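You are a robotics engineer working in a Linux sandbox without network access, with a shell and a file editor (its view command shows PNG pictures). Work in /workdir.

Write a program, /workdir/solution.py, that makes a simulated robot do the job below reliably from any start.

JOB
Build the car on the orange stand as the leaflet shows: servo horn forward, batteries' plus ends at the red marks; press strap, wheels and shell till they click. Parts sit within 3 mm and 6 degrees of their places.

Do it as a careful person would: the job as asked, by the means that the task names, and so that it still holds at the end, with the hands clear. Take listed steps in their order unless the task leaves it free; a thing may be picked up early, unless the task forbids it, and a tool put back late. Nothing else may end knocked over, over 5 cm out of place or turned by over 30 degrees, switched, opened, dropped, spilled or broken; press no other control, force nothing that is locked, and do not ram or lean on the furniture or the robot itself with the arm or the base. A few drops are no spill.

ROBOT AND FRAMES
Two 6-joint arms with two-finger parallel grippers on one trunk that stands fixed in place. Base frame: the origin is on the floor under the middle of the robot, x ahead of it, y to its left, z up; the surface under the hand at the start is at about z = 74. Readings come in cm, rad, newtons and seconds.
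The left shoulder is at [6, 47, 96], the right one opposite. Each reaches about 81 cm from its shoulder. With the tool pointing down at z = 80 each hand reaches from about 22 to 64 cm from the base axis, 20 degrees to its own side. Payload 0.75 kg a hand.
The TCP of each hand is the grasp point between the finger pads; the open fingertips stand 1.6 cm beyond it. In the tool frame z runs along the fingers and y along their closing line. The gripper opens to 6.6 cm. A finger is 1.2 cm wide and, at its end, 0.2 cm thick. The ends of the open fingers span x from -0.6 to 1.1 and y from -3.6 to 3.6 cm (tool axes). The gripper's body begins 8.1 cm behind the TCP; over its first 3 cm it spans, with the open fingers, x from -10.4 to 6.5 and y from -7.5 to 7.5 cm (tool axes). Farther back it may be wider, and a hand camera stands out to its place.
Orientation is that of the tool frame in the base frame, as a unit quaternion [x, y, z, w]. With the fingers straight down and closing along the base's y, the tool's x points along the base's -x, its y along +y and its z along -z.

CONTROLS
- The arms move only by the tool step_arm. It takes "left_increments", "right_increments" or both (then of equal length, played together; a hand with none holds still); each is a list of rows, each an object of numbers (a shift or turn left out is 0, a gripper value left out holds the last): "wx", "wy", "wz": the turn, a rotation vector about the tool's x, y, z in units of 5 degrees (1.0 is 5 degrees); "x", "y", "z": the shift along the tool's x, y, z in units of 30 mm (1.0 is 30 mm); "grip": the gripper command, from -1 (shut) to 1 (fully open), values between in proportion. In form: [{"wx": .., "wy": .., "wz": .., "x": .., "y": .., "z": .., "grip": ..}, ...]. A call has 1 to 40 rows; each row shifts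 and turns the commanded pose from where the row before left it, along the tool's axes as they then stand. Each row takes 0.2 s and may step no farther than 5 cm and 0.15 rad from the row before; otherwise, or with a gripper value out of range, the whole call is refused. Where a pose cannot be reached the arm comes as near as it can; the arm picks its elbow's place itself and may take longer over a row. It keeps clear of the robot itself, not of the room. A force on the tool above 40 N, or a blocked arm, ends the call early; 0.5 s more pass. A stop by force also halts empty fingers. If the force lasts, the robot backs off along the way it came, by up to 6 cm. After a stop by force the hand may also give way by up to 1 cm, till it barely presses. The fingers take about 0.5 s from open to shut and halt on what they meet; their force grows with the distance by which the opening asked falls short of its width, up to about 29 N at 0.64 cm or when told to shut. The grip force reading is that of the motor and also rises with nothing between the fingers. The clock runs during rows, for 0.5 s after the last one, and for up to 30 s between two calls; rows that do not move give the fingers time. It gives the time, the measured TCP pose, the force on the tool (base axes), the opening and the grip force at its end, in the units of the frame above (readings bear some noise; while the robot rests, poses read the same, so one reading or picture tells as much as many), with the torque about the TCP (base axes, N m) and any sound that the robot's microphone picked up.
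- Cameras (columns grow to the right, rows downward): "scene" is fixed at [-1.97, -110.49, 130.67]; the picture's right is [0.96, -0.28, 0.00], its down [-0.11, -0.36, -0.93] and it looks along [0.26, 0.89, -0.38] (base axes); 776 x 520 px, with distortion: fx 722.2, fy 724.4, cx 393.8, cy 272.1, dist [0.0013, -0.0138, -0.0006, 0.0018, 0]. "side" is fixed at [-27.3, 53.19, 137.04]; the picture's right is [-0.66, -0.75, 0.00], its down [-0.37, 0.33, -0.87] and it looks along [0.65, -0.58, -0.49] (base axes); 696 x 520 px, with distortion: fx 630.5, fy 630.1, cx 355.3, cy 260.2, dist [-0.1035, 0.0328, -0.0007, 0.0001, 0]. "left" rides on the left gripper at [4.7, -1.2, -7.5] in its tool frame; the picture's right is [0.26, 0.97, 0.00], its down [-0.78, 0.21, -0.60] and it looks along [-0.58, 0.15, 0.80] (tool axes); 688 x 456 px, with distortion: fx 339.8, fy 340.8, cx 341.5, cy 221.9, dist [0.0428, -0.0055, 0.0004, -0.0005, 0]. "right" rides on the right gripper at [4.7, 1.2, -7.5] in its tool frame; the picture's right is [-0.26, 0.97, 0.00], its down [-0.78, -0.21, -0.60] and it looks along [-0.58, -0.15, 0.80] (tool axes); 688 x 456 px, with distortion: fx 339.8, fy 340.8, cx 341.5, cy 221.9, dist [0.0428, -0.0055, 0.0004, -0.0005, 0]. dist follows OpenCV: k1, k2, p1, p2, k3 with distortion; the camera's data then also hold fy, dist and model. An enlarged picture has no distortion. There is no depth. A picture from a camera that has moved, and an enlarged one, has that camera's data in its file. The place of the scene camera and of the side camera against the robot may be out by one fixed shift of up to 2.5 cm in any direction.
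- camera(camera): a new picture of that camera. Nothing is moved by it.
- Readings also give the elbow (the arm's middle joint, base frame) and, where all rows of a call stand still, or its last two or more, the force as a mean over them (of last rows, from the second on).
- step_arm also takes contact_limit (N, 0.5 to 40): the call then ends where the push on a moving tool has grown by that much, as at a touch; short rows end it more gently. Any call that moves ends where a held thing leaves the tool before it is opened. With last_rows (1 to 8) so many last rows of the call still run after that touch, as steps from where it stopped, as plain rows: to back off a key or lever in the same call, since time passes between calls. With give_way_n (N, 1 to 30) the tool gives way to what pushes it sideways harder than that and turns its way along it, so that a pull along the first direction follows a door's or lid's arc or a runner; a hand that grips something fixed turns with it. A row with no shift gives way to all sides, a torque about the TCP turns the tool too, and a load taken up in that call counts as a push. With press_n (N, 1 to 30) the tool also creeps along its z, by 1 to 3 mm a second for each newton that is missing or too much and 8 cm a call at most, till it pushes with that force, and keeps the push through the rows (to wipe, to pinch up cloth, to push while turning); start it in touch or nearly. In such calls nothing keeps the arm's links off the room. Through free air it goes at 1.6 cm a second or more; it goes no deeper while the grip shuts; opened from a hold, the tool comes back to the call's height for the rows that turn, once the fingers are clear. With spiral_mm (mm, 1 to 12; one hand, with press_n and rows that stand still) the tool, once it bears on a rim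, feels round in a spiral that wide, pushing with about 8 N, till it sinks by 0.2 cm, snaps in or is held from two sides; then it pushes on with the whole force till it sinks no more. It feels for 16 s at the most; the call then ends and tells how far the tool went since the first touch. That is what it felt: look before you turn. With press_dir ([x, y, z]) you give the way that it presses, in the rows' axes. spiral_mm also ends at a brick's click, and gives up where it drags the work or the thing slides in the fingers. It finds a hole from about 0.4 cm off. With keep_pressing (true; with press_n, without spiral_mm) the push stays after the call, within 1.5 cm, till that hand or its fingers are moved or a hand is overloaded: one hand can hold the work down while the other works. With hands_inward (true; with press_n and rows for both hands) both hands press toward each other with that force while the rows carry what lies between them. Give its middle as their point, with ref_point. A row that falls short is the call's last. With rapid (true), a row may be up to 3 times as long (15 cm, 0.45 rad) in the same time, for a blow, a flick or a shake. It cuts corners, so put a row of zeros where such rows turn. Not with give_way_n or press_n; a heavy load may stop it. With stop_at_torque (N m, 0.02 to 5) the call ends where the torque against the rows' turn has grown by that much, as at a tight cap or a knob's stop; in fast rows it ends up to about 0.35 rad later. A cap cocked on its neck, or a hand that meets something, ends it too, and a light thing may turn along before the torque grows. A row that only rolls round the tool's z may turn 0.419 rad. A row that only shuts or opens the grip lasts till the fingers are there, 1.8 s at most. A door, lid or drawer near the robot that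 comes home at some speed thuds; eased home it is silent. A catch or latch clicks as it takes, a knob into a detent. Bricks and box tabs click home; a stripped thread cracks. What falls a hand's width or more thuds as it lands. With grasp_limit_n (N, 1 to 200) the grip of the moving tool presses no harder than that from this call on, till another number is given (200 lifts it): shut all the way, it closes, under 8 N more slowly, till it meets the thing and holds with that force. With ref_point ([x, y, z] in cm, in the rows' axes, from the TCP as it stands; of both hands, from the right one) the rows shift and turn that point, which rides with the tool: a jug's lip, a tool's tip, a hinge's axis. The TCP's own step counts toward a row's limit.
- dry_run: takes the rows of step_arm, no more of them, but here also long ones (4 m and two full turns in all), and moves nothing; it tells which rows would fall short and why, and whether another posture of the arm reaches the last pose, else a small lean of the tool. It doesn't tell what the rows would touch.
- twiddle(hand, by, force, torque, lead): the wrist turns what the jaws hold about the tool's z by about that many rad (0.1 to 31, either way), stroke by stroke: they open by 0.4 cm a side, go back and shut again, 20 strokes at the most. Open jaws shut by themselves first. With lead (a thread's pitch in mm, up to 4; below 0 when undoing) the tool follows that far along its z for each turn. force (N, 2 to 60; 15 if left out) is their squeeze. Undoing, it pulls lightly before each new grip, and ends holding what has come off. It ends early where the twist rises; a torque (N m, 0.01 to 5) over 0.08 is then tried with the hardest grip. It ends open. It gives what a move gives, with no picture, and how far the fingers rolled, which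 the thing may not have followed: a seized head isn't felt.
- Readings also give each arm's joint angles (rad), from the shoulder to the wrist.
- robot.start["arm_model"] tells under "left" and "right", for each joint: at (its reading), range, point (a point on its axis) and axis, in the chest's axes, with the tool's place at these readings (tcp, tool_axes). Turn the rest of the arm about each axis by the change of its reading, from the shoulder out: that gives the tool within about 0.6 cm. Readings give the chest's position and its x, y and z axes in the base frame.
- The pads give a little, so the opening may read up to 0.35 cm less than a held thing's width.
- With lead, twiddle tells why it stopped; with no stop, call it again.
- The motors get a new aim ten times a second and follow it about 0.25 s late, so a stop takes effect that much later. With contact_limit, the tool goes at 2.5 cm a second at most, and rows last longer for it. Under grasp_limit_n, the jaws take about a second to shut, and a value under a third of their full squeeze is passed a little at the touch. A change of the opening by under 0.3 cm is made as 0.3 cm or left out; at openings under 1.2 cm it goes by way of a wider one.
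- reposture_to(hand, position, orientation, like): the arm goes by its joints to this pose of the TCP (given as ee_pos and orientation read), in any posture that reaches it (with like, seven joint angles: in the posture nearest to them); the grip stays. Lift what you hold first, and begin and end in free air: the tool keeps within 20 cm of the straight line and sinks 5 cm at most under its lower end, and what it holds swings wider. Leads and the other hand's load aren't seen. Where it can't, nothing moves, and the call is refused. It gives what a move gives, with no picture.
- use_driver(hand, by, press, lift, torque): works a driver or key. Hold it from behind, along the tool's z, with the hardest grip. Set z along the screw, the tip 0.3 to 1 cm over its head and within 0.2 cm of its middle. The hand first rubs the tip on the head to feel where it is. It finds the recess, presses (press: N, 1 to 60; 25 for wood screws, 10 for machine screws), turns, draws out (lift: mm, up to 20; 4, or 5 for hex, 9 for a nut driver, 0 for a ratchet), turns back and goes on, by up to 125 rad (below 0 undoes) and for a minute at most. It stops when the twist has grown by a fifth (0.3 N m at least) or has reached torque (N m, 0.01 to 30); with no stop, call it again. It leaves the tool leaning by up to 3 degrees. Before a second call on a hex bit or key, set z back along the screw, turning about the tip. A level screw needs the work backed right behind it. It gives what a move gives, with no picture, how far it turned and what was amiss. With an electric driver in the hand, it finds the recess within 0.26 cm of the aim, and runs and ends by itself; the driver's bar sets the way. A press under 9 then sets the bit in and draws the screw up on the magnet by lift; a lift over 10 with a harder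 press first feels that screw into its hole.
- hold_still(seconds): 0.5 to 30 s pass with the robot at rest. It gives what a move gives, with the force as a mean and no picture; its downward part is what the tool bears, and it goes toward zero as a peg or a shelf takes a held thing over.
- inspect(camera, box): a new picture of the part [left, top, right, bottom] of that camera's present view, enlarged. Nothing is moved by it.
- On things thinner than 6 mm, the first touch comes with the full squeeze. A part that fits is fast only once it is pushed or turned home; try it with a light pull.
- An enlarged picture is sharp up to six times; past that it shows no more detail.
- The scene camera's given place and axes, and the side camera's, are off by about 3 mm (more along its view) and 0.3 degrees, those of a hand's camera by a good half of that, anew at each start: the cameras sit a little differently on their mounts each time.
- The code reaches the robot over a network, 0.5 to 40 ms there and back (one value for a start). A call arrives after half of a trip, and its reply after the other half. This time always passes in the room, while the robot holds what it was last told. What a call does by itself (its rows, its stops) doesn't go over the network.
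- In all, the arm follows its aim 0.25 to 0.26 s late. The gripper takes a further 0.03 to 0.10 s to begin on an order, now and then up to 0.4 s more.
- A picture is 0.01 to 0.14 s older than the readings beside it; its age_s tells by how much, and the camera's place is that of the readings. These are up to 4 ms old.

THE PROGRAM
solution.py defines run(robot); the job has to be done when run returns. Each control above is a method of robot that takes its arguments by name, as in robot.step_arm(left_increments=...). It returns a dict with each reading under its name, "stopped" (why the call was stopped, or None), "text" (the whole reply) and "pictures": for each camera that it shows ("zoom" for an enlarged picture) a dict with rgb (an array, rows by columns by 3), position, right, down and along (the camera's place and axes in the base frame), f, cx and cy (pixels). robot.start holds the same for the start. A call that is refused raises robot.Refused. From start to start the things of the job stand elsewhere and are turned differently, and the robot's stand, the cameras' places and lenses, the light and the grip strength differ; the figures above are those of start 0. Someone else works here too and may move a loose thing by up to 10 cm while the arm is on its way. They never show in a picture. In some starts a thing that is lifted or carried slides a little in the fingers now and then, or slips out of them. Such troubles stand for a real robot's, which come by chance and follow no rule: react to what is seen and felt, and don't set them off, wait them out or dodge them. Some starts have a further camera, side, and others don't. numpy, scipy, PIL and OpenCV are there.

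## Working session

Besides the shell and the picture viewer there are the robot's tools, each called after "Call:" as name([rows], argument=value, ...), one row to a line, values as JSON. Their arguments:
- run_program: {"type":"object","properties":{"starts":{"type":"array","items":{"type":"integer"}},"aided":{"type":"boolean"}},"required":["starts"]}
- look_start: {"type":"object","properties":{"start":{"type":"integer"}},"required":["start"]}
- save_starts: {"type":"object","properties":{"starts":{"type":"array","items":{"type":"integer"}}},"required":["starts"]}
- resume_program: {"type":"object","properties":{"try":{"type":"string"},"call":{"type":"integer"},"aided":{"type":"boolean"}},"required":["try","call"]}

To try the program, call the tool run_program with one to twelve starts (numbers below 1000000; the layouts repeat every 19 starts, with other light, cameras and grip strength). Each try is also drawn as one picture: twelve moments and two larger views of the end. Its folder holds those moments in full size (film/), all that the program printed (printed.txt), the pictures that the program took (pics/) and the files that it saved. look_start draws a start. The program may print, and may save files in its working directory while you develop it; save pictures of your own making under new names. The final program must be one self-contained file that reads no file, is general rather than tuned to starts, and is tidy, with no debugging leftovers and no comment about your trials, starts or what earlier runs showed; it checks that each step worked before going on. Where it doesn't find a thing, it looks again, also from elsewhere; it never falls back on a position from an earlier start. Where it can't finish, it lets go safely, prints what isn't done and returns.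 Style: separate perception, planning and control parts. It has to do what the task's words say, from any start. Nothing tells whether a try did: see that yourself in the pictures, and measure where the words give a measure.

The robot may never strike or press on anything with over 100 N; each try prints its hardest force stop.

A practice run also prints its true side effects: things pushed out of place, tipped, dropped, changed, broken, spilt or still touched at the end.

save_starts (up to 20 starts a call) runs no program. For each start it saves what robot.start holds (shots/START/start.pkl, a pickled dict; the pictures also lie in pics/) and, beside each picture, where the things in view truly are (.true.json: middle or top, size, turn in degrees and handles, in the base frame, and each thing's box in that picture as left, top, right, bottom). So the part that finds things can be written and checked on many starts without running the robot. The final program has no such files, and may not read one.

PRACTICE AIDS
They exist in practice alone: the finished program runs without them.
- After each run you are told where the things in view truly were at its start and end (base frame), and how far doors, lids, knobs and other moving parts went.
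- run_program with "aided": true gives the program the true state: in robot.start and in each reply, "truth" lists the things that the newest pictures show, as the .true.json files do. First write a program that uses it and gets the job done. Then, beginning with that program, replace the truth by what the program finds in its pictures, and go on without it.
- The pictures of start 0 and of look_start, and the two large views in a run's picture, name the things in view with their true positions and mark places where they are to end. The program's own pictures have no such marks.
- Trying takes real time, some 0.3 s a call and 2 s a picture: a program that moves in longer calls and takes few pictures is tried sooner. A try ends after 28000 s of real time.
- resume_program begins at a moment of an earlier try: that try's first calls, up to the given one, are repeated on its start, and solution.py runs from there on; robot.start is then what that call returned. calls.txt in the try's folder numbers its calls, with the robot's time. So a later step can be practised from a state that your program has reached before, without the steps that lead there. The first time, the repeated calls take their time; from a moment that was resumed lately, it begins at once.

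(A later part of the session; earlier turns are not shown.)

```bash
cd /workdir; cat src/00_head.py src/10_const.py src/15_shapes.py src/16_models.py src/17_kinds.py
```

```text
"""Builds the model car on its stand with two soft-jointed arms.

Lengths are in cm and angles in rad. A pose is a 4 x 4 matrix. The world frame is that of the
cutting mat's grid, which lies close to the robot's base frame.
"""
import itertools
import math

import cv2
import numpy as np
from scipy.spatial import ConvexHull
from scipy.spatial.transform import Rotation

# ======================================================================================
# Geometry
# ======================================================================================

X, Y, Z = np.eye(3)
DEG = math.pi / 180


def turn(vector):
    """Rotation matrix of a rotation vector."""
    return cv2.Rodrigues(np.asarray(vector, float))[0]


def turn_vector(matrix):
    return Rotation.from_matrix(matrix).as_rotvec()


def pose(position=(0, 0, 0), rotation=None):
    result = np.eye(4)
    result[:3, 3] = position
    if rotation is not None:
        result[:3, :3] = rotation
    return result


def flat_pose(x, y, z, yaw=0.0):
    return pose((x, y, z), turn(yaw * Z))


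def inverse(frame):
    return pose(-frame[:3, :3].T @ frame[:3, 3], frame[:3, :3].T)


def carry(frame, points):
    return np.asarray(points, float) @ frame[:3, :3].T + frame[:3, 3]


def shifted(frame, shift):
    return pose(shift) @ frame


def nudged(frame, step):
    """The frame after a shift (step[:3]) and a turn about its own origin (step[3:])."""
    return pose(frame[:3, 3] + step[:3], turn(step[3:]) @ frame[:3, :3])


def difference(frame, origin):
    """The step that nudges `origin` into `frame`."""
    return np.r_[frame[:3, 3] - origin[:3, 3], turn_vector(frame[:3, :3] @ origin[:3, :3].T)]


def yaw_of(frame):
    return math.atan2(frame[1, 0], frame[0, 0])


def wrap(value, period=2 * math.pi):
    return (value + period / 2) % period - period / 2


def unit(vectors):
    vectors = np.asarray(vectors, float)
    return vectors / np.maximum(np.linalg.norm(vectors, axis=-1, keepdims=True), 1e-12)


def tukey(residuals, reach):
    return np.clip(1 - (residuals / reach) ** 2, 0, 1) ** 2


TABLE_Z = 74.0
GRID = 2.0
MAT_COLOUR = np.array([150, 180, 195], np.float32)
REACHABLE = np.array([(18, -55), (72, 55)])
FULL_OPENING = 6.6
class Keep(list):  #D
    def append(self, k): d = {**k[2].__dict__, "maps": {}, "hand": [f for s, f in k[2].hand]}; d["rgb"] = cv2.imencode(".jpg", d["rgb"], [1, 96])[1]; list.append(self, (k[0], k[1], d, *k[3:]))  #D
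    def extend(self, ks): [self.append(k) for k in ks]  #D
TRACE, KEEP, LOG, LAST = [], Keep(), [], {}  #D
def TRUTH(part): return [(t["centre"][1], t["centre"][2], t["tilt"]) for t in LAST.get("truth") or [] if part.kind.name in t["name"].split()[-1] and t["centre"][2] > 78]  #D
def note(*a): LOG.append(" ".join("%.2f" % v if isinstance(v, float) else str(v) for v in a))  #D


# ======================================================================================
# Shapes: every thing is a set of painted convex solids
# ======================================================================================

class Solid:
    def __init__(self, corners, paint="grey", outlined=True):
        corners = np.asarray(corners, float)
        hull = ConvexHull(corners)
        self.paint, self.outlined = paint, outlined
        self.corners = corners[hull.vertices]
        self.planes = np.unique(np.round(hull.equations, 6) + 0.0, axis=0)
        self.edges = []
        for face, neighbours in enumerate(hull.neighbors):
            for skipped, other in enumerate(neighbours):
                first, second = hull.equations[face, :3], hull.equations[other, :3]
                if face < other and first @ second < 0.99999:
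                    self.edges.append([*corners[np.delete(hull.simplices[face], skipped)], first, second])

    def depth(self, points):
        """Negative inside, and outside no more than the distance to the solid."""
        return (points @ self.planes[:, :3].T + self.planes[:, 3]).max(-1)


def box(xs, ys, zs, paint="grey", outlined=True):
    return Solid(list(itertools.product(xs, ys, zs)), paint, outlined)


def rod(axis, centre, radii, stations, paint="grey", flats=np.inf, sides=32):
    """A body of revolution along axis 0, 1 or 2, optionally flattened above and below."""
    angles = (np.arange(sides) + 0.5) * 2 * np.pi / sides
    rings = []
    for radius, station in zip(np.broadcast_to(radii, len(stations)), stations):
        ring = radius * np.c_[np.cos(angles), np.sin(angles)]
        ring[:, 1] = np.clip(ring[:, 1], -flats, flats)
        rings.append(np.insert(ring + centre, axis, station, axis=1))
    return Solid(np.vstack(rings), paint)


class Shape:
    def __init__(self, solids, slack=0.004):
        self.solids = solids
        self.slack = slack
        self.corners = np.vstack([s.corners for s in solids])
        self.low, self.high = self.corners.min(0), self.corners.max(0)
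        self.first_corner = np.cumsum([0] + [len(s.corners) for s in solids])
        self.middle, self.middles = (self.low + self.high) / 2, np.array([s.corners.mean(0) for s in solids])
        self.radius = np.linalg.norm(self.corners - self.middle, axis=1).max()
        self.paints = sorted({s.paint for s in solids})
        self.bounds = self if len(solids) == 1 else Shape([box(*zip(self.low, self.high))])
        self.edges = np.array([edge for s in solids if s.outlined for edge in s.edges]).reshape(-1, 4, 3)
        self.edge_paints = np.array([s.paint for s in solids if s.outlined for _ in s.edges])
        self.planes = np.vstack([s.planes for s in solids]).astype(np.float32)
        self.first_plane = np.cumsum([0] + [len(s.planes) for s in solids[:-1]])

    def depth(self, points):
        heights = np.asarray(points, np.float32) @ self.planes[:, :3].T + self.planes[:, 3]
        return np.maximum.reduceat(heights, self.first_plane, axis=-1).min(-1)

    def entries(self, eye, targets, shrink=0.0):
        """For each ray from the eye and each solid, where it enters (1 is at the target; inf for a miss)."""
        rates = (targets - eye).astype(np.float32) @ self.planes[:, :3].T
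        heights = (self.planes[:, :3] @ eye + self.planes[:, 3] + shrink).astype(np.float32)
        rates[np.abs(rates) < 1e-9] = 1e-9
        crossings = -heights / rates
        enter = np.maximum.reduceat(np.where(rates < 0, crossings, 0), self.first_plane, axis=1)
        leave = np.minimum.reduceat(np.where(rates > 0, crossings, np.inf), self.first_plane, axis=1)
        return np.where(enter < leave, enter, np.inf)

    def hides(self, eye, targets, shrink=0.004):
        return (self.entries(eye, targets, shrink) < 1).any(1)


def both_sides(make):
    return [solid for side in (-1, 1) for solid in make(side)]


def sided(side, *values):
    return [side * value for value in values]


# The chassis' origin is the middle of its plate's top; the car's front points to -x.
CHASSIS_HEIGHT = 5.25
BAY_PITCH = 1.374
AXLES_X, AXLE_Z = (-4.604, 4.823), 0.789
RED_TABS = [(-1.5, -3.51, -3.245), (0.5, -3.51, -3.245), (-0.5, 1.32, 1.57), (1.5, 1.32, 1.57)]

STAND = Shape([
    box((-7.15, 7.25), (-3.58, 3.58), (-CHASSIS_HEIGHT, -4.72), "orange"),
    box((-6.36, 5.79), (-1.3, 1.3), (-4.72, -0.3), "orange", outlined=False),
    box((-5.96, 5.96), (-2.38, 2.38), (-0.3, 0)),
    box((-3.168, 1.56), (-2.89, 2.89), (-0.3, 0)),
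    box((-6.95, -5.96), (-2.1, 2.1), (-0.3, 0.3), "black", outlined=False),
    box((5.7, 6.65), (-1.6, 0.7), (0, 2.16), outlined=False),
    box((4.6, 5.3), (0.5, 0.8), (0, 1.4), outlined=False),
    box((-3.497, -3.255), (-2.435, 2.435), (0, 0.744)),
    box((1.33, 1.56), (-2.907, 2.907), (0, 0.744)),
    box((-5.939, -5.721), (-1.088, 1.088), (0, 0.487)),
    box((-3.609, -3.497), (-1.088, 1.088), (0, 0.487)),
    box((1.56, 1.775), (-1, 1), (0, 0.297)),
    box((4.312, 4.589), (-1, 1), (0, 0.297)),
    *[box((-3.168, 1.31), k * BAY_PITCH + np.array([-0.13, 0.13]), (0, 0.476)) for k in range(-2, 3)],
    *[box((low, high), k * BAY_PITCH + np.array([-0.39, 0.39]), (0.734, 0.785), "red") for k, low, high in RED_TABS],
    *both_sides(lambda s: [
        box((-5.721, -3.609), sided(s, 0.83, 1.088), (0, 0.487)),
        box((1.775, 4.312), sided(s, 1.0, 1.305), (0, 0.412)),
        *[box((x - 0.088, x + 0.088), sided(s, 1.076, 1.297), (0.412, 0.587), "red") for x in (2.347, 3.865)],
        *[box((x - 0.386, x + 0.386), sided(s, 1.959, 2.473), (0, 1.15)) for x in AXLES_X],
        *[rod(1, (x, AXLE_Z), 0.143, sided(s, 2.473, 3.14), sides=12) for x in AXLES_X],
        box((-0.49, 0.69), sided(s, 2.89, 3.53), (-0.3, 0.225)),
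        box((-0.39, 0.59), sided(s, 3.07, 3.23), (0.225, 0.55))])])

MOTOR = Shape([
    rod(0, (0, 0), (1, 1, 0.85), (-0.73, 1.07, 1.22), "grey", flats=0.77),
    rod(0, (0, 0), 1, (-1.22, -0.73), "red", flats=0.77),
    rod(0, (0, 0), 0.465, (-1.38, -1.22), "red", sides=16),
    rod(0, (0, 0), 0.28, (1.22, 1.33), sides=12),
    rod(0, (0, 0), 0.41, (1.54, 2.03), "brass", sides=16)])

SERVO = Shape([
    box((-0.99, 0.99), (-0.79, 0.79), (-0.85, 0.85), "blue"),
    rod(2, (-0.435, 0), 0.3, (0.85, 0.93), "white", sides=16),
    box((-0.635, -0.235), (-0.75, 0.75), (0.93, 1.01), "white"),
    rod(2, (-0.435, 0), 0.11, (1.01, 1.07), "black", sides=12)])

STRAP = Shape([
    box((-0.595, 0.595), (-1.215, 1.215), (0.505, 0.635), "red"),
    *both_sides(lambda s: [box((-0.595, 0.595), sided(s, 1.06, 1.215), (-0.635, 0.505), "red")])])

BATTERY = Shape([
    rod(0, (0, 0), 0.52, (-2.18, 1.32), "yellow"),
    rod(0, (0, 0), 0.52, (1.32, 2.02), "white"),
    rod(0, (0, 0), 0.19, (2.02, 2.18), "grey", sides=12)])

# A wheel's spokes face its +y.
WHEEL = Shape([
    rod(1, (0, 0), (0.86, 1.17, 1.225, 1.245, 1.225, 1.17, 0.86), (-0.49, -0.425, -0.36, 0, 0.36, 0.425, 0.49), "tyre"),
    rod(1, (0, 0), 0.83, (-0.495, 0.495), "tyre")])

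CABIN = [(-2.355, 2.535), (-0.407, 3.75), (3.263, 3.75), (5.19, 2.535)]
BODY = [(-7.4, 2.4, 1.3), (-6.6, 3.4, 1.9), (-4.5, 3.7, 2.4), (5.0, 3.7, 2.45), (7.0, 3.5, 2.4), (7.4, 2.9, 2.2)]
SHELL = Shape([
    Solid([(x, s * y, z) for s in (-1, 1) for x, half, top in BODY for y, z in ((half, 0), (half, top - 0.5), (half - 0.8, top))],
          "blue", outlined=False),
    Solid([(x, s * 2.315, z) for s in (-1, 1) for x, z in CABIN], "black"),
    box((-0.172, 3.358), (-2.213, 2.213), (3.75, 3.844), "blue"),
    rod(2, (1.527, 0), 1.113, (3.844, 3.854), "white"),
    box((6.53, 7.51), (-3.18, 3.18), (3.095, 3.2), "black"),
    *both_sides(lambda s: [box((-4.45, -3.15), sided(s, 0.48, 0.82), (2.5, 2.51), "white"),
                           box((-1.7, -1.1), sided(s, 2.3, 3.1), (2.5, 2.9), "blue", outlined=False)])])

WHEEL_RACK = Shape([box((-1.77, 1.77), (-4.13, 4.13), (0, 0.41), "rack"),
                    *both_sides(lambda s: [box((-1.25, 1.25), sided(s, 1.45, 3.15), (0.41, 0.7), "rack", outlined=False)])])
BATTERY_RACK = Shape([box((-3, 3), (-8, 8), (0, 0.4), "rack")])

# The leaflet's origin is the middle of its foot.
LEAFLET = Shape([Solid([(x, y, z) for y in (-21, 21) for x, z in ((0, 0), (11.6, 28.7), (14.5, 0))], "paper")])
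LEAFLET_ZONE = Shape([Solid([(x, y, z) for y in (-32, 32) for x, z in ((7, 0), (18.6, 28.7), (25, 0))])])
PLINTH = Shape([box((-30, 18.5), (-80, 80), (60, 84.5))])


def finger_solids(opening):
    """The tool's frame lies midway between the fingertips, with z pointing out of the hand."""
    half = opening / 2 - 0.01
    return both_sides(lambda s: [
        Solid([(x, s * (half + y), 0) for x in (-0.495, 0.495) for y in (0, 0.15)]
              + [(x, s * (half + y), -4) for x in (-1.93, 1.27) for y in (0.39, 1.95)], "black"),
        box((-2.9, 2.7), sided(s, half + 0.39, half + 2.5), (-9.7, -4), outlined=False)])


def finger_mask(width):
    """What the fingers hide from their camera while they hold a thing of this width."""
    return Shape(finger_solids(width + 0.1)[::2] + finger_solids(width + 0.7)[1::2], -0.02)


FINGERTIPS = pose((0.38, 0, 1.5))


# ======================================================================================
# The kinds of part, how they may be held, and where they go
# ======================================================================================

def cycle(axis, count):
    return [pose(rotation=turn(2 * math.pi * k / count * axis)) for k in range(count)]


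class Grip:
    """The tool's pose in the part's frame, the width between the fingers, and how poor a hold it is."""

    def __init__(self, frame, width, cost):
        self.frame, self.width, self.cost = frame, width, cost


def grips(centre, closing, width, depths, lean_limit=180, slides=(0,), cost=0.0):
    """Holds with this closing line, leant about it in steps; earlier depths and slides are the better ones."""
    down = -Z if abs(closing[2]) < 0.5 else -Y
    result = []
    for lean in np.arange(-lean_limit, min(lean_limit, 175) + 1, 7.5):
        along = turn(lean * DEG * closing) @ down
        for (d, depth), (s, slide), across in itertools.product(enumerate(depths), enumerate(slides), (closing, -closing)):
            frame = pose(centre + depth * along + slide * np.cross(closing, down), np.c_[np.cross(across, along), across, along])
            result.append(Grip(frame, width, cost + 0.6 * d + 0.2 * s))
    return result


class Kind:
    """A kind of part.

    mark: the paint that gives it away, and the least and most area that this covers
    twins: the turns that leave it the same
    rests: the ways it can lie, upright first, each with the height of its origin
    lead: how far from its seat it is still clear of the chassis
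    mouth: how near its seat it gets only if it has found the way in
    poise: its pose from the seat when it is let go, if it is laid in with its -x end first
    berth: how far the fingers keep from everything else at its seat
    play: the most misfit at which it counts as seated
    """

    def __init__(self, name, shape, mark, holds, twins, rests, lead, mouth=0.0, poise=None, berth=0.06, play=0.36, clicks=False):
        self.name, self.shape, self.grips, self.twins = name, shape, holds, np.array(twins)
        self.paint, self.areas = mark[0], mark[1:]
        self.rests = [pose(height * Z, turn(tilt * DEG * axis)) for axis, tilt, height in rests]
        self.lead, self.mouth, self.poise = lead, mouth, poise
        self.berth, self.play, self.clicks = berth, play, clicks

    def twin_near(self, frame, other):
        twins = frame @ self.twins
        return twins[(twins[:, :3, :3] * other[:3, :3]).sum((1, 2)).argmax()]

    def misfit(self, frame, other):
        """How far at most a point of the part moves from one pose to the other. A round part's roll does not count."""
        step = difference(self.twin_near(frame, other), other)
        if len(self.twins) > 2:
            axis = unit(other[:3, :3] @ turn_vector(self.twins[1, :3, :3]))
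            step[3:] -= (step[3:] @ axis) * axis
        return np.linalg.norm(step[:3]) + self.shape.radius * np.linalg.norm(step[3:])

    def tilt(self, frame):
        """How far the part is from upright."""
        return math.acos(np.clip((frame @ self.twins)[:, 2, 2].max(), -1, 1))


MOTORS = Kind("motor", MOTOR, ("red", 0.2, 7),
              grips(0.06 * X, Y, 2.0, (0.15, 0.0), 45) + grips(0.33 * X, X, 3.41, (0.25,), 90, cost=3), cycle(X, 2),
              [(X, 0, 0.77), (X, 90, 1.0), (X, 45, 1.0), (X, -45, 1.0)], lead=0.6, poise=pose((0.2, 0, 0.19), turn(-7.5 * DEG * Y)), play=0.24)
STRAPS = Kind("strap", STRAP, ("red", 0.3, 9),
              grips(0 * X, Y, 2.43, (0.3, 0.1)) + grips(0.45 * Z, X, 1.19, (0.0,), cost=2), cycle(Z, 2),
              [(X, 0, 0.635), (Y, 90, 0.595), (X, 90, 1.215), (X, 180, 0.635)], lead=1.0, mouth=0.4, play=0.5, clicks=True)
SERVOS = Kind("servo", SERVO, ("blue", 0.4, 12),
              grips(0 * X, Y, 1.58, (0.1, -0.15)) + grips(0 * X, X, 1.98, (-0.15, -0.35), cost=0.5), cycle(Z, 1),
              [(X, 0, 0.85), (X, 90, 0.79), (X, -90, 0.79), (Y, 90, 0.99), (Y, -90, 0.99), (X, 180, 1.0)], lead=0.65, mouth=0.2)
BATTERIES = Kind("battery", BATTERY, ("yellow", 0.8, 9), grips(0 * X, Y, 1.04, (0.12, 0.0), 30, slides=(-0.65, 0, 0.65)), cycle(X, 48),
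                 [(X, 0, 0.52)], lead=1.0, poise=pose((0.2, 0, 0.52), turn(-10 * DEG * Y)), berth=0.25)
WHEELS = Kind("wheel", WHEEL, ("rack", 1, 14), grips(0 * X, X, 2.48, (0.22, 0.1), 60, slides=(-0.1, -0.25)), cycle(Y, 48),
              [(X, 0, 1.24), (X, 90, 0.49), (X, -90, 0.49)], lead=0.8, mouth=0.3, play=0.5, clicks=True)
SHELLS = Kind("shell", SHELL, ("blue", 12, 200), grips(np.array([1.0, 0, 3.2]), Y, 4.63, (0.35, 0.2), 45), cycle(Z, 1),
              [(X, 0, 0.0)], lead=1.1, mouth=0.6, play=0.7, clicks=True)
KINDS = SHELLS, STRAPS, SERVOS, MOTORS, BATTERIES, WHEELS


class Step:
    """A part's seat on the chassis, and the side that it comes in from."""

    def __init__(self, title, kind, position, yaw=0, entry=Z):
        self.title, self.kind, self.entry = title, kind, entry
        self.seat = flat_pose(*position, yaw * DEG)
        self.release = self.seat if kind.poise is None else self.seat @ kind.poise


STEPS = [
    Step("motor", MOTORS, (3.03, 0, 0.78)),
    Step("motor strap", STRAPS, (3.11, 0, 1.16)),
    Step("steering servo", SERVOS, (-4.665, 0, 0.85)),
    *[Step(f"battery in bay {int(k + 2.5)}", BATTERIES, (-0.96, k * BAY_PITCH, 0.52), yaw)
      for k, yaw in ((-1.5, 180), (0.5, 180), (-0.5, 0), (1.5, 0))],
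    *[Step(f"{end} {name} wheel", WHEELS, (x, side * 3.0, AXLE_Z), 90 - 90 * side, side * Y)
      for name, side in (("left", -1), ("right", 1)) for end, x in zip(("front", "rear"), AXLES_X)],
    Step("body shell", SHELLS, (0, 0, 0))]
```

```bash
cd /workdir; cat src/20_camera.py src/25_fit.py src/27_find.py
```

```text
# ======================================================================================
# Perception: pictures and the mat's grid
# ======================================================================================

class View:
    """A picture with its lens; `frame` is the camera's pose (x right, y down, z ahead)."""

    def __init__(self, picture, frame=None):
        self.rgb = picture["rgb"]
        self.height, self.width = self.rgb.shape[:2]
        self.f = picture["f"]
        self.lens = np.array([[self.f, 0, picture["cx"]],
                              [0, picture.get("fy", self.f), picture["cy"]], [0, 0, 1]])
        self.distortion = np.array(picture.get("dist", np.zeros(5)), float)
        axes = np.array([picture["right"], picture["down"], picture["along"]]).T
        self.stated = pose(picture["position"], Rotation.from_matrix(axes).as_matrix())
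        self.frame = self.stated if frame is None else frame
        self.mat, self.hand = MAT_COLOUR, []
        self.maps = {}

    def reframe(self, change):
        self.frame, self.hand = change @ self.frame, [(shape, change @ frame) for shape, frame in self.hand]

    def rays(self, pixels):
        """Directions in the camera's frame, with z = 1."""
        pixels = np.asarray(pixels, float).reshape(-1, 1, 2)
        flat = cv2.undistortPoints(pixels, self.lens, self.distortion).reshape(-1, 2) if len(pixels) else pixels[:, 0]
        return np.c_[flat, np.ones(len(flat))]

    def pixels(self, local):
        """Where points of the camera's frame show in the picture."""
        depth = np.maximum(local[..., 2], 0.05)
        x, y = np.clip(local[..., 0] / depth, -4, 4), np.clip(local[..., 1] / depth, -4, 4)
        k1, k2, p1, p2, _ = self.distortion
        r2 = np.minimum(x * x + y * y, 2.0)
        radial = 1 + k1 * r2 + k2 * r2 * r2
        u = x * radial + 2 * p1 * x * y + p2 * (r2 + 2 * x * x)
        v = y * radial + p1 * (r2 + 2 * y * y) + 2 * p2 * x * y
        return np.stack([u * self.lens[0, 0] + self.lens[0, 2], v * self.lens[1, 1] + self.lens[1, 2]], -1)

    def project(self, points):
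        return self.pixels(carry(inverse(self.frame), points))

    def on_plane(self, pixels, height):
        """World points at the given height that show at these pixels."""
        directions = self.rays(pixels) @ self.frame[:3, :3].T
        origin = self.frame[:3, 3]
        return origin + directions * ((height - origin[2]) / np.minimum(directions[:, 2:], -1e-3))

    def box_round(self, points):
        """A box of the picture's shape round these points, a sixth of the picture or more."""
        pixels, size = self.project(points), np.array([self.width, self.height])
        low, high = np.clip(pixels.min(0), 0, size), np.clip(pixels.max(0), 0, size)
        half = size * np.clip(((high - low + 12) / size).max(), 1 / 6, 0.9) / 2
        middle = np.clip((low + high) / 2, half, size - half)
        return [int(v) for v in np.r_[middle - half, middle + half]]

    def inside(self, pixels, border=0):
        u, v = pixels[..., 0], pixels[..., 1]
        return (u >= border) & (v >= border) & (u <= self.width - 1 - border) & (v <= self.height - 1 - border)


def line_points(view):
    """Sub-pixel points on the mat's pale lines, and the lines' directions there."""
    image = view.rgb.astype(np.float32)
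    red, green, blue = cv2.split(cv2.GaussianBlur(image, (0, 0), 2.0))
    on_mat = (blue > 1.04 * red) & (green > 1.03 * red) & (blue < 2.2 * red) & (green > 45)
    on_mat = cv2.erode(on_mat.astype(np.uint8), np.ones((3, 3), np.uint8)) > 0
    grey = cv2.GaussianBlur(0.6 * image[..., 0] + 0.4 * image[..., 1], (0, 0), 1.3)
    gy, gx = np.gradient(grey)
    gxy, gxx = np.gradient(gx)
    gyy = np.gradient(gy, axis=0)
    mean, spread = (gxx + gyy) / 2, np.hypot((gxx - gyy) / 2, gxy)
    across, along = mean - spread, mean + spread
    ridge = on_mat & (-across > 0.004 * grey) & (np.abs(along) < -0.4 * across)
    ridge[:4] = ridge[-4:] = ridge[:, :4] = ridge[:, -4:] = False
    rows, columns = np.nonzero(ridge)
    angle = 0.5 * np.arctan2(-2 * gxy[ridge], gyy[ridge] - gxx[ridge])
    normal = np.c_[np.cos(angle), np.sin(angle)]
    offset = normal * (-(gx[ridge] * normal[:, 0] + gy[ridge] * normal[:, 1]) / across[ridge])[:, None]
    centred = (np.abs(offset) <= 0.55).all(1)
    points, normal = (np.c_[columns, rows] + offset)[centred], normal[centred]
    flanks = [sample(grey, points + side * 5 * normal) for side in (-1, 1)]
    even = np.abs(flanks[0] - flanks[1]) < 0.1 * flanks[0]
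    return points[even], np.c_[-normal[:, 1], normal[:, 0]][even]


def sample(image, pixels):
    """Bilinear values of an image at an array of pixels of any shape."""
    flat = np.asarray(pixels, np.float32).reshape(-1, 2)
    if not len(flat):
        return np.zeros(np.shape(pixels)[:-1] + image.shape[2:], np.float32)
    padded = np.resize(flat, (-(-len(flat) // 256), 256, 2))
    values = cv2.remap(image, padded, None, cv2.INTER_LINEAR, borderMode=cv2.BORDER_REPLICATE)
    return values.reshape(-1, *image.shape[2:])[:len(flat)].reshape(np.shape(pixels)[:-1] + image.shape[2:])


def line_pieces(view, points, rays):
    """Straight runs of line points: the normal of each one's plane through the camera, and its size."""
    marks = np.zeros((view.height, view.width), np.uint8)
    cells = np.round(points).astype(int)
    marks[cells[:, 1], cells[:, 0]] = 1
    labels = cv2.connectedComponents(marks)[1][cells[:, 1], cells[:, 0]]
    normals, sizes = [], []
    for label in np.nonzero(np.bincount(labels) >= 8)[0]:
        members = unit(rays[labels == label])
        values, vectors = np.linalg.eigh(members.T @ members)
        if math.sqrt(max(values[0], 0) / len(members)) * view.f < 0.5:
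            normals.append(vectors[:, 0])
            sizes.append(len(members))
    return np.reshape(normals, (-1, 3)), np.array(sizes, float)


def square_to_grid(normals, sizes, rotation):
    """Turns the camera until the straight runs lie along the world's x and y."""
    for reach in (0.16, 0.12, 0.08, 0.05, 0.03, 0.02, 0.02):
        world = normals @ rotation.T
        axes = np.eye(3)[(np.abs(world[:, 1]) < np.abs(world[:, 0])).astype(int)]
        residuals, jacobian = (world * axes).sum(1), np.cross(world, axes)
        weights = tukey(residuals, reach) * np.minimum(sizes, 40) ** 2
        step = np.linalg.solve(jacobian.T @ (jacobian * weights[:, None]) + 5 * np.eye(3),
                               jacobian.T @ (weights * residuals))
        rotation = turn(-step) @ rotation
    return rotation


def snap_to_grid(view, rays, planes, frame):
    """The camera pose nearest to `frame` that puts the line points on the grid, with its quality."""
    rotation, position = frame[:3, :3], frame[:3, 3].copy()
    world = planes @ rotation.T
    axis = (np.abs(world[:, 0]) < np.abs(world[:, 1])).astype(int)
    directions = unit(rays) @ rotation.T
    usable = (np.abs(world[:, :2]).min(1) < 0.1) & (directions[:, 2] < -0.25)
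    if min(np.count_nonzero(usable & (axis == a)) for a in (0, 1)) < 25:
        return frame, 0, np.inf
    rays, axis, directions = rays[usable], axis[usable], directions[usable]
    index = np.arange(len(rays))
    heights = (position[2] - TABLE_Z) + np.arange(-1.5, 1.5, 0.03)
    slopes = directions[index, axis] / -directions[:, 2]
    phases = np.exp(2j * np.pi * heights[:, None] * slopes / GRID) * directions[:, 2] ** 2
    sums = np.array([phases[:, axis == a].sum(1) for a in (0, 1)])
    best = np.abs(sums).sum(0).argmax()
    position[2] = TABLE_Z + heights[best]
    position[:2] += wrap(-np.angle(sums[:, best]) * GRID / (2 * np.pi) - position[:2], GRID)
    frame = pose(position, rotation)
    for reach in (9, 6, 4, 2.5, 1.5, 1, 1):
        directions = rays @ frame[:3, :3].T
        depth = (frame[2, 3] - TABLE_Z) / np.maximum(-directions[:, 2], 1e-3)
        spans = directions * depth[:, None]
        gradient = np.eye(3)[axis]
        gradient[:, 2] = directions[index, axis] / np.maximum(-directions[:, 2], 1e-3)
        scale = view.f / depth / np.linalg.norm((gradient @ frame[:3, :3])[:, :2], axis=1)
        residuals = wrap((frame[:3, 3] + spans)[index, axis], GRID) * scale
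        jacobian = np.c_[gradient, np.cross(spans, gradient)] * scale[:, None]
        weights = tukey(residuals, np.minimum(reach, 0.3 * GRID * scale)) * (GRID * scale > 6)
        information = jacobian.T @ (jacobian * weights[:, None]) + 1e-3 * np.eye(6)
        frame = nudged(frame, -np.linalg.solve(information, jacobian.T @ (weights * residuals)))
    doubt = 1.5 * math.sqrt(np.trace(np.linalg.inv(information)[:3, :3]))
    return frame, int(np.count_nonzero(weights > 0.4)), doubt


def camera_from_grid(view, guess):
    """The camera's true pose as the grid shows it, or None where too little of it is seen."""
    points, tangents = line_points(view)
    if len(points) < 120:
        return None
    rays = view.rays(points)
    planes = unit(np.cross(rays, view.rays(points + tangents)))
    normals, sizes = line_pieces(view, points, rays)
    starts = [guess]
    if len(sizes) > 5:
        starts.append(pose(guess[:3, 3], square_to_grid(normals, sizes, guess[:3, :3])))
    frame, count, doubt = max((snap_to_grid(view, rays, planes, start) for start in starts), key=lambda r: r[1])
    view.grid_quality = count, len(points), doubt  #D
    if count < max(150, 0.3 * len(points)) or doubt > 0.06:
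        return None
    frame[:2, 3] = guess[:2, 3] + wrap(frame[:2, 3] - guess[:2, 3], GRID)
    return frame


# ======================================================================================
# Perception: fitting a shape's edges to pictures
# ======================================================================================

def paint_map(view, paint):
    """A picture that is high where the given paint is; for plain paints, the log brightness."""
    if paint not in view.maps:
        red, green, blue = cv2.split(cv2.GaussianBlur(view.rgb.astype(np.float32), (0, 0), 0.8))
        if paint == "red":
            result = 2.5 * (red - green) / (red + green + 30)
        elif paint == "orange":
            result = 2.0 * (red - blue) / (red + blue + 30)
        elif paint == "yellow":
            result = 2.0 * (0.5 * (red + green) - blue) / (0.5 * (red + green) + blue + 30)
        elif paint == "blue":
            result = 2.5 * (blue - 0.5 * (red + green)) / (blue + 0.5 * (red + green) + 30)
        elif paint in ("white", "paper"):
            result = np.log(np.minimum(red, blue) + 12)
        elif paint in ("black", "rack"):
            result = -np.log(np.maximum(red, blue) + 12)
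        else:
            result = np.log(0.4 * red + 0.4 * green + 0.2 * blue + 12)
        view.maps[paint] = result
    return view.maps[paint]


class Outline:
    """Points on the edges that a shape shows to a view, each with the picture's edges near it."""

    def __init__(self, view, shape, frame, obstacles, reach, spacing):
        eye = carry(inverse(frame), view.frame[:3, 3])
        starts, ends, first, second = shape.edges.transpose(1, 0, 2)
        sight = unit(eye - (starts + ends) / 2)
        facing = np.array([(first * sight).sum(1), (second * sight).sum(1)])
        rim = (facing.max(0) > 0) & (facing.min(0) <= 0)
        crease = (facing.min(0) > 0.1) & ((first * second).sum(1) < 0.75)
        lengths = np.linalg.norm(view.project(carry(frame, starts)) - view.project(carry(frame, ends)), axis=1)
        counts = np.diff(np.floor(np.r_[0, np.cumsum(np.minimum(lengths, 1500) * (rim | crease))] / spacing)).astype(int)
        edge = np.repeat(np.arange(len(counts)), counts)
        share = (np.arange(len(edge)) - np.repeat(np.cumsum(counts) - counts, counts) + 0.5) / counts[edge]
        points = starts[edge] + (ends - starts)[edge] * share[:, None]
        seen = view.inside(view.project(carry(frame, points)), reach + 2)
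        seen[seen] = ~shape.hides(eye, points[seen])
        seen[seen] = ~hidden(view, carry(frame, points[seen]), obstacles)
        edge, self.points, self.view = edge[seen], points[seen], view
        self.pixels = view.project(carry(frame, self.points))
        tangents = unit(view.project(carry(frame, self.points + 0.01 * unit(ends - starts)[edge])) - self.pixels)
        self.normals = np.c_[-tangents[:, 1], tangents[:, 0]]
        outward = view.project(carry(frame, self.points + 0.01 * (first + second)[edge])) - self.pixels
        self.normals *= np.where((self.normals * outward).sum(1) < 0, -1, 1)[:, None]
        self.paints = np.where(rim[edge] & ~np.isin(shape.edge_paints[edge], ("brass", "tyre")), shape.edge_paints[edge], "grey")
        self.search(tangents, reach)

    def search(self, tangents, reach):
        """Finds the steps in each point's profile; a painted rim has to step down outwards."""
        steps = np.arange(-reach - 2, reach + 3)
        spots = (self.pixels[:, None, None] + steps[:, None, None] * self.normals[:, None, None]
                 + np.array([-2, 0, 2])[:, None] * tangents[:, None, None])
        slopes = np.zeros((len(spots), len(steps) - 2))
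        for paint in set(self.paints):
            chosen = self.paints == paint
            profiles = sample(paint_map(self.view, paint), spots[chosen]).mean(2)
            drop = profiles[:, :-2] - profiles[:, 2:]
            slopes[chosen] = np.abs(drop) if paint == "grey" else np.maximum(drop, 0)
        before, here, after = slopes[:, :-2], slopes[:, 1:-1], slopes[:, 2:]
        peak = (here > before) & (here >= after) & (here > 0.035)
        self.offsets = steps[2:-2] + np.where(peak, (before - after) / np.minimum(2 * (before + after - 2 * here), -1e-9), 0)
        self.strengths = np.where(peak, here / (here + 0.15), 0) * np.where(self.paints == "grey", 0.6, 1)[:, None]

    def match(self, frame, width):
        """For each point the miss to its best edge in pixels, and the weight of that match."""
        moved = ((self.view.project(carry(frame, self.points)) - self.pixels) * self.normals).sum(1)
        misses = moved[:, None] - self.offsets
        weights = self.strengths * np.exp(-0.5 * (misses / width) ** 2)
        best = np.arange(len(misses)), weights.argmax(1)
        return misses[best], weights[best]

    def jacobian(self, frame):
        camera = self.view.frame
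        world = carry(frame, self.points)
        local = carry(inverse(camera), world)
        gradient = np.c_[self.normals, -(self.normals * local[:, :2]).sum(1) / local[:, 2]]
        gradient = (gradient * (self.view.f / local[:, 2:])) @ camera[:3, :3].T
        return np.c_[gradient, np.cross(world - frame[:3, 3], gradient)]


def stiffness(shifts, turns, axes=None):
    """Information matrix of a pose that is known within these spreads along and about the axes."""
    basis = np.kron(np.eye(2), np.eye(3) if axes is None else axes)
    return basis @ np.diag(1 / np.r_[np.broadcast_to(shifts, 3), np.broadcast_to(turns, 3)] ** 2) @ basis.T


def fit_shape(views, shape, start, prior, obstacles=(), reach=0.25, anchor=None, spacing=6):
    """Refines a shape's pose. Returns it with the share of its outline that lies on edges."""
    frame, anchor = start, start if anchor is None else anchor
    while True:
        scales = [v.f / np.linalg.norm(v.frame[:3, 3] - frame[:3, 3]) for v in views]
        reaches = [int(np.clip(reach * scale, 3, 40)) for scale in scales]
        outlines = [Outline(v, shape, frame, obstacles, r, spacing) for v, r in zip(views, reaches)]
        if sum(len(o.points) for o in outlines) < 12:
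            return frame, 0.0
        for share in (0.6, 0.45, 0.35, 0.28):
            information, pull = prior.copy(), prior @ difference(frame, anchor)
            for outline, pixels in zip(outlines, reaches):
                misses, weights = outline.match(frame, pixels * share)
                jacobian = outline.jacobian(frame)
                weights = weights / (2 * pixels * share) ** 2
                information += jacobian.T @ (jacobian * weights[:, None])
                pull += jacobian.T @ (weights * misses)
            frame = nudged(frame, -np.linalg.solve(information, pull))
        if max(reaches) <= 5:
            break
        reach *= 0.55
    weights = np.concatenate([o.match(frame, 1.2 + 0.008 * scale)[1] for o, scale in zip(outlines, scales)])
    return frame, float(np.minimum(weights / 0.25, 1).mean())


# ======================================================================================
# Perception: finding things by their colours
# ======================================================================================

def mat_colour(view):
    image = cv2.GaussianBlur(view.rgb, (0, 0), 1.0)[::3, ::3].astype(np.float32)
    red, green, blue = cv2.split(image)
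    on_mat = (blue > 1.12 * red) & (green > 1.06 * red) & (blue < 1.7 * red) & (green > 60)
    return np.median(image[on_mat], axis=0) if on_mat.mean() > 0.02 else MAT_COLOUR


def band(values, *limits):
    """Rises from 0 to 1 between the first two limits, and falls again between any further two."""
    return np.interp(values, limits, (0, 1, 1, 0)[:len(limits)]).astype(np.float32)


def likeness(rgb, mat):
    """For each paint, how much each pixel looks like it, with the mat as the standard of colour."""
    image = rgb.astype(np.float32) * (MAT_COLOUR / mat / MAT_COLOUR[2]) + 0.02
    hue, depth, light = cv2.split(cv2.cvtColor(image, cv2.COLOR_RGB2HSV))
    hue, blueness = wrap(hue - 120, 360) + 120, band(1 - image[..., 1] / image[..., 2], 0.125, 0.175)
    pale, dim = 1 - band(depth, 0.13, 0.21), 1 - band(depth, 0.3, 0.5)
    return {
        "red": band(hue, -30, -18, 11, 18) * band(depth, 0.3, 0.45) * band(light, 0.2, 0.3),
        "orange": band(hue, 3, 10, 26, 32) * band(depth, 0.45, 0.58) * band(light, 0.15, 0.25),
        "yellow": band(hue, 34, 41, 60, 70) * band(depth, 0.42, 0.55) * band(light, 0.35, 0.5),
        "brass": band(hue, 20, 30, 60, 75) * band(depth, 0.12, 0.25),
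        "blue": band(hue, 195, 203, 235, 250) * blueness * band(depth, 0.2, 0.28) * band(light, 0.22, 0.32),
        "white": pale * band(light, 0.6, 0.9),
        "paper": (1 - band(depth, 0.2, 0.3)) * (1 - band(hue, 100, 180)) * band(light, 0.5, 0.7),
        "grey": np.maximum(pale, dim * (1 - band(light, 0.5, 0.7))) * band(light, 0.15, 0.3),
        "tyre": dim * (1 - band(light, 0.7, 0.95)),
        "rack": dim * (1 - band(light, 0.52, 0.68)),
        "black": (1 - band(light, 0.28, 0.5)) * (1 - band(depth, 0.5, 0.7)),
        "mat": band(hue, 165, 185, 225, 240) * band(depth, 0.08, 0.15, 0.4, 0.5) * band(light, 0.4, 0.55) * (1 - blueness)}


def colours(view):
    if "colours" not in view.maps:
        view.maps["colours"] = likeness(cv2.GaussianBlur(view.rgb, (0, 0), 0.7), view.mat)
    return view.maps["colours"]


def hidden(view, points, obstacles, margin=0.0):
    covered = np.zeros(len(points), bool)
    for shape, frame in [*view.hand, *obstacles]:
        local = inverse(frame)
        eye, targets = carry(local, view.frame[:3, 3]), carry(local, points)
        near = np.nonzero(shape.bounds.hides(eye, targets, -0.7) & ~covered)[0]
        covered[near] = shape.hides(eye, targets[near], min(shape.slack, -margin) if margin else shape.slack)
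    return covered


def blobs(view, paint, height, areas, obstacles, flat=()):
    """Middles of the patches of a paint whose area at that height is within the range, largest first.
    What obstacles hide is left out, and so is what shows against the `flat` things."""
    rows, columns = np.nonzero(colours(view)[paint][::2, ::2] > 0.5)
    if not len(rows):
        return []
    points = view.on_plane(2.0 * np.c_[columns, rows], height)
    usable = (points[:, :2] > REACHABLE[0]).all(1) & (points[:, :2] < REACHABLE[1]).all(1)
    usable[usable] = ~hidden(view, points[usable], obstacles, 0.25)
    usable[usable] = ~hidden(view, view.on_plane(2.0 * np.c_[columns, rows][usable], TABLE_Z), flat, 0.25)
    rows, columns, points = rows[usable], columns[usable], points[usable]
    marks = np.zeros((view.height // 2 + 1, view.width // 2 + 1), np.uint8)
    marks[rows, columns] = 1
    labels = cv2.connectedComponents(cv2.dilate(marks, np.ones((3, 3), np.uint8)))[1][rows, columns]
    sizes = (2 * carry(inverse(view.frame), points)[:, 2] / view.f) ** 2
    found = [(sizes[labels == label].sum(), points[labels == label].mean(0)) for label in np.unique(labels)]
    return [middle for area, middle in sorted(found, key=lambda pair: -pair[0]) if areas[0] < area < areas[1]]


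class Patch:
    """The part of a view round a place, against which paintings of a shape are matched."""
    RADIUS = 26

    def __init__(self, view, shape, middle, slide, obstacles):
        self.view, self.shape = view, shape
        depth = carry(inverse(view.frame), middle)[2]
        slant = np.linalg.norm(middle - view.frame[:3, 3]) / depth
        self.scale = self.RADIUS * depth / (shape.radius * view.f * slant)
        self.slide = int(slide * self.RADIUS / shape.radius) + 1
        self.size = 2 * (self.RADIUS + 4)
        span = self.size + 2 * self.slide
        self.corner = view.project(middle) - span / 2 / self.scale
        pixels = self.corner + np.stack(np.meshgrid(np.arange(span), np.arange(span)), -1) / self.scale
        flat = pixels.reshape(-1, 2)
        self.seen = (view.inside(flat) & ~hidden(view, view.on_plane(flat, middle[2]), obstacles)).reshape(span, span)
        smooth = cv2.GaussianBlur(view.rgb, (0, 0), max(0.5, 0.4 / self.scale))
        self.likeness = likeness(sample(smooth, pixels), view.mat)
        self.evidence = {paint: ((self.likeness[paint] - 0.3 - 0.5 * self.likeness["mat"]) / 0.7 * self.seen).astype(np.float32)
                         for paint in shape.paints}

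    def painting(self, frame):
        """For each pixel the number of the paint that the shape shows there, or -1."""
        canvas = np.full((self.size, self.size), -1, np.int16)
        offsets = self.view.project(carry(frame, self.shape.corners)) - self.view.project(carry(frame, self.shape.middle))
        pixels = np.round((offsets * self.scale + self.size / 2) * 16).astype(np.int32)
        middles = carry(frame, self.shape.middles)
        for k in np.argsort(middles[:, 2] - 0.1 * np.linalg.norm(middles - self.view.frame[:3, 3], axis=1)):
            outline = cv2.convexHull(pixels[self.shape.first_corner[k]:self.shape.first_corner[k + 1]])
            cv2.fillConvexPoly(canvas, outline, self.shape.paints.index(self.shape.solids[k].paint), shift=4)
        return canvas

    def match(self, frame):
        """The pose slid sideways to where the colours agree best, and the evidence for it."""
        canvas = self.painting(frame)
        scores = sum(cv2.matchTemplate(self.evidence[paint], (canvas == k).astype(np.float32), cv2.TM_CCORR)
                     for k, paint in enumerate(self.shape.paints))
        _, score, _, place = cv2.minMaxLoc(scores)
        middle = carry(frame, self.shape.middle)
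        pixel = self.corner + (np.array(place) + self.size / 2) / self.scale
        return shifted(frame, self.view.on_plane(pixel, middle[2])[0] - middle), score

    def agreement(self, frame):
        """How well the visible part of the shape has its colours (1 at best), and how much of it is visible."""
        canvas, inner = self.painting(frame), np.s_[self.slide:-self.slide, self.slide:-self.slide]
        visible = np.count_nonzero(self.seen[inner] & (canvas >= 0))
        score = sum(self.evidence[paint][inner][canvas == k].sum() for k, paint in enumerate(self.shape.paints))
        return score / max(visible, 1), visible / max(np.count_nonzero(canvas >= 0), 1)


class Sighting:
    """A fitted pose with the share of its outline on edges, the agreement of its colours, and the share in view."""

    def __init__(self, views, shape, start, prior, obstacles, reach):
        self.frame, self.edges = fit_shape(views, shape, start, prior, obstacles, reach)
        patches = [Patch(view, shape, carry(self.frame, shape.middle), 0, obstacles) for view in views]
        self.colours, self.visible = max((patch.agreement(self.frame) for patch in patches), key=lambda pair: pair[1])
        self.merit = self.edges + self.colours

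    def beats(self, edges, colours, visible):
        return self.edges > edges and self.colours > colours and self.visible > visible

    def __str__(self): return "%s yaw %d up %.2f  %.2f %.2f %.2f" % (self.frame[:3, 3], yaw_of(self.frame) / DEG, self.frame[2, 2], self.edges, self.colours, self.visible)  #D


ON_TABLE = stiffness((1, 1, 0.01), (0.2 * DEG, 0.2 * DEG, 20 * DEG))


def recognise(views, shape, spot, rests, obstacles, prior=ON_TABLE, finalists=3):
    """The best sighting of a shape that lies near a spot in one of these ways, turned anyhow."""
    frames = [flat_pose(*spot, yaw) @ rest for rest in rests for yaw in np.arange(0, 360, 12) * DEG]
    frames = [shifted(frame, (spot - carry(frame, shape.middle)) * (1, 1, 0)) for frame in frames]
    middle = np.mean([carry(frame, shape.middle) for frame in frames], axis=0)
    patch = Patch(views[-1], shape, middle, 0.2 + 0.9 * shape.radius, obstacles)
    chosen = []
    for frame, _ in sorted((patch.match(patch.match(frame)[0]) for frame in frames), key=lambda pair: -pair[1]):
        if len(chosen) < finalists and all(np.linalg.norm(difference(frame, other)[3:]) > 30 * DEG for other in chosen):
            turned = (patch.match(nudged(frame, np.r_[0, 0, 0, 0, 0, yaw * DEG])) for yaw in (0, -3, 3, -6, 6))
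            chosen.append(max(turned, key=lambda pair: pair[1])[0])
    return max((Sighting(views, shape, frame, prior, obstacles, 0.2 + 0.08 * shape.radius) for frame in chosen),
               key=lambda sighting: sighting.merit)
```

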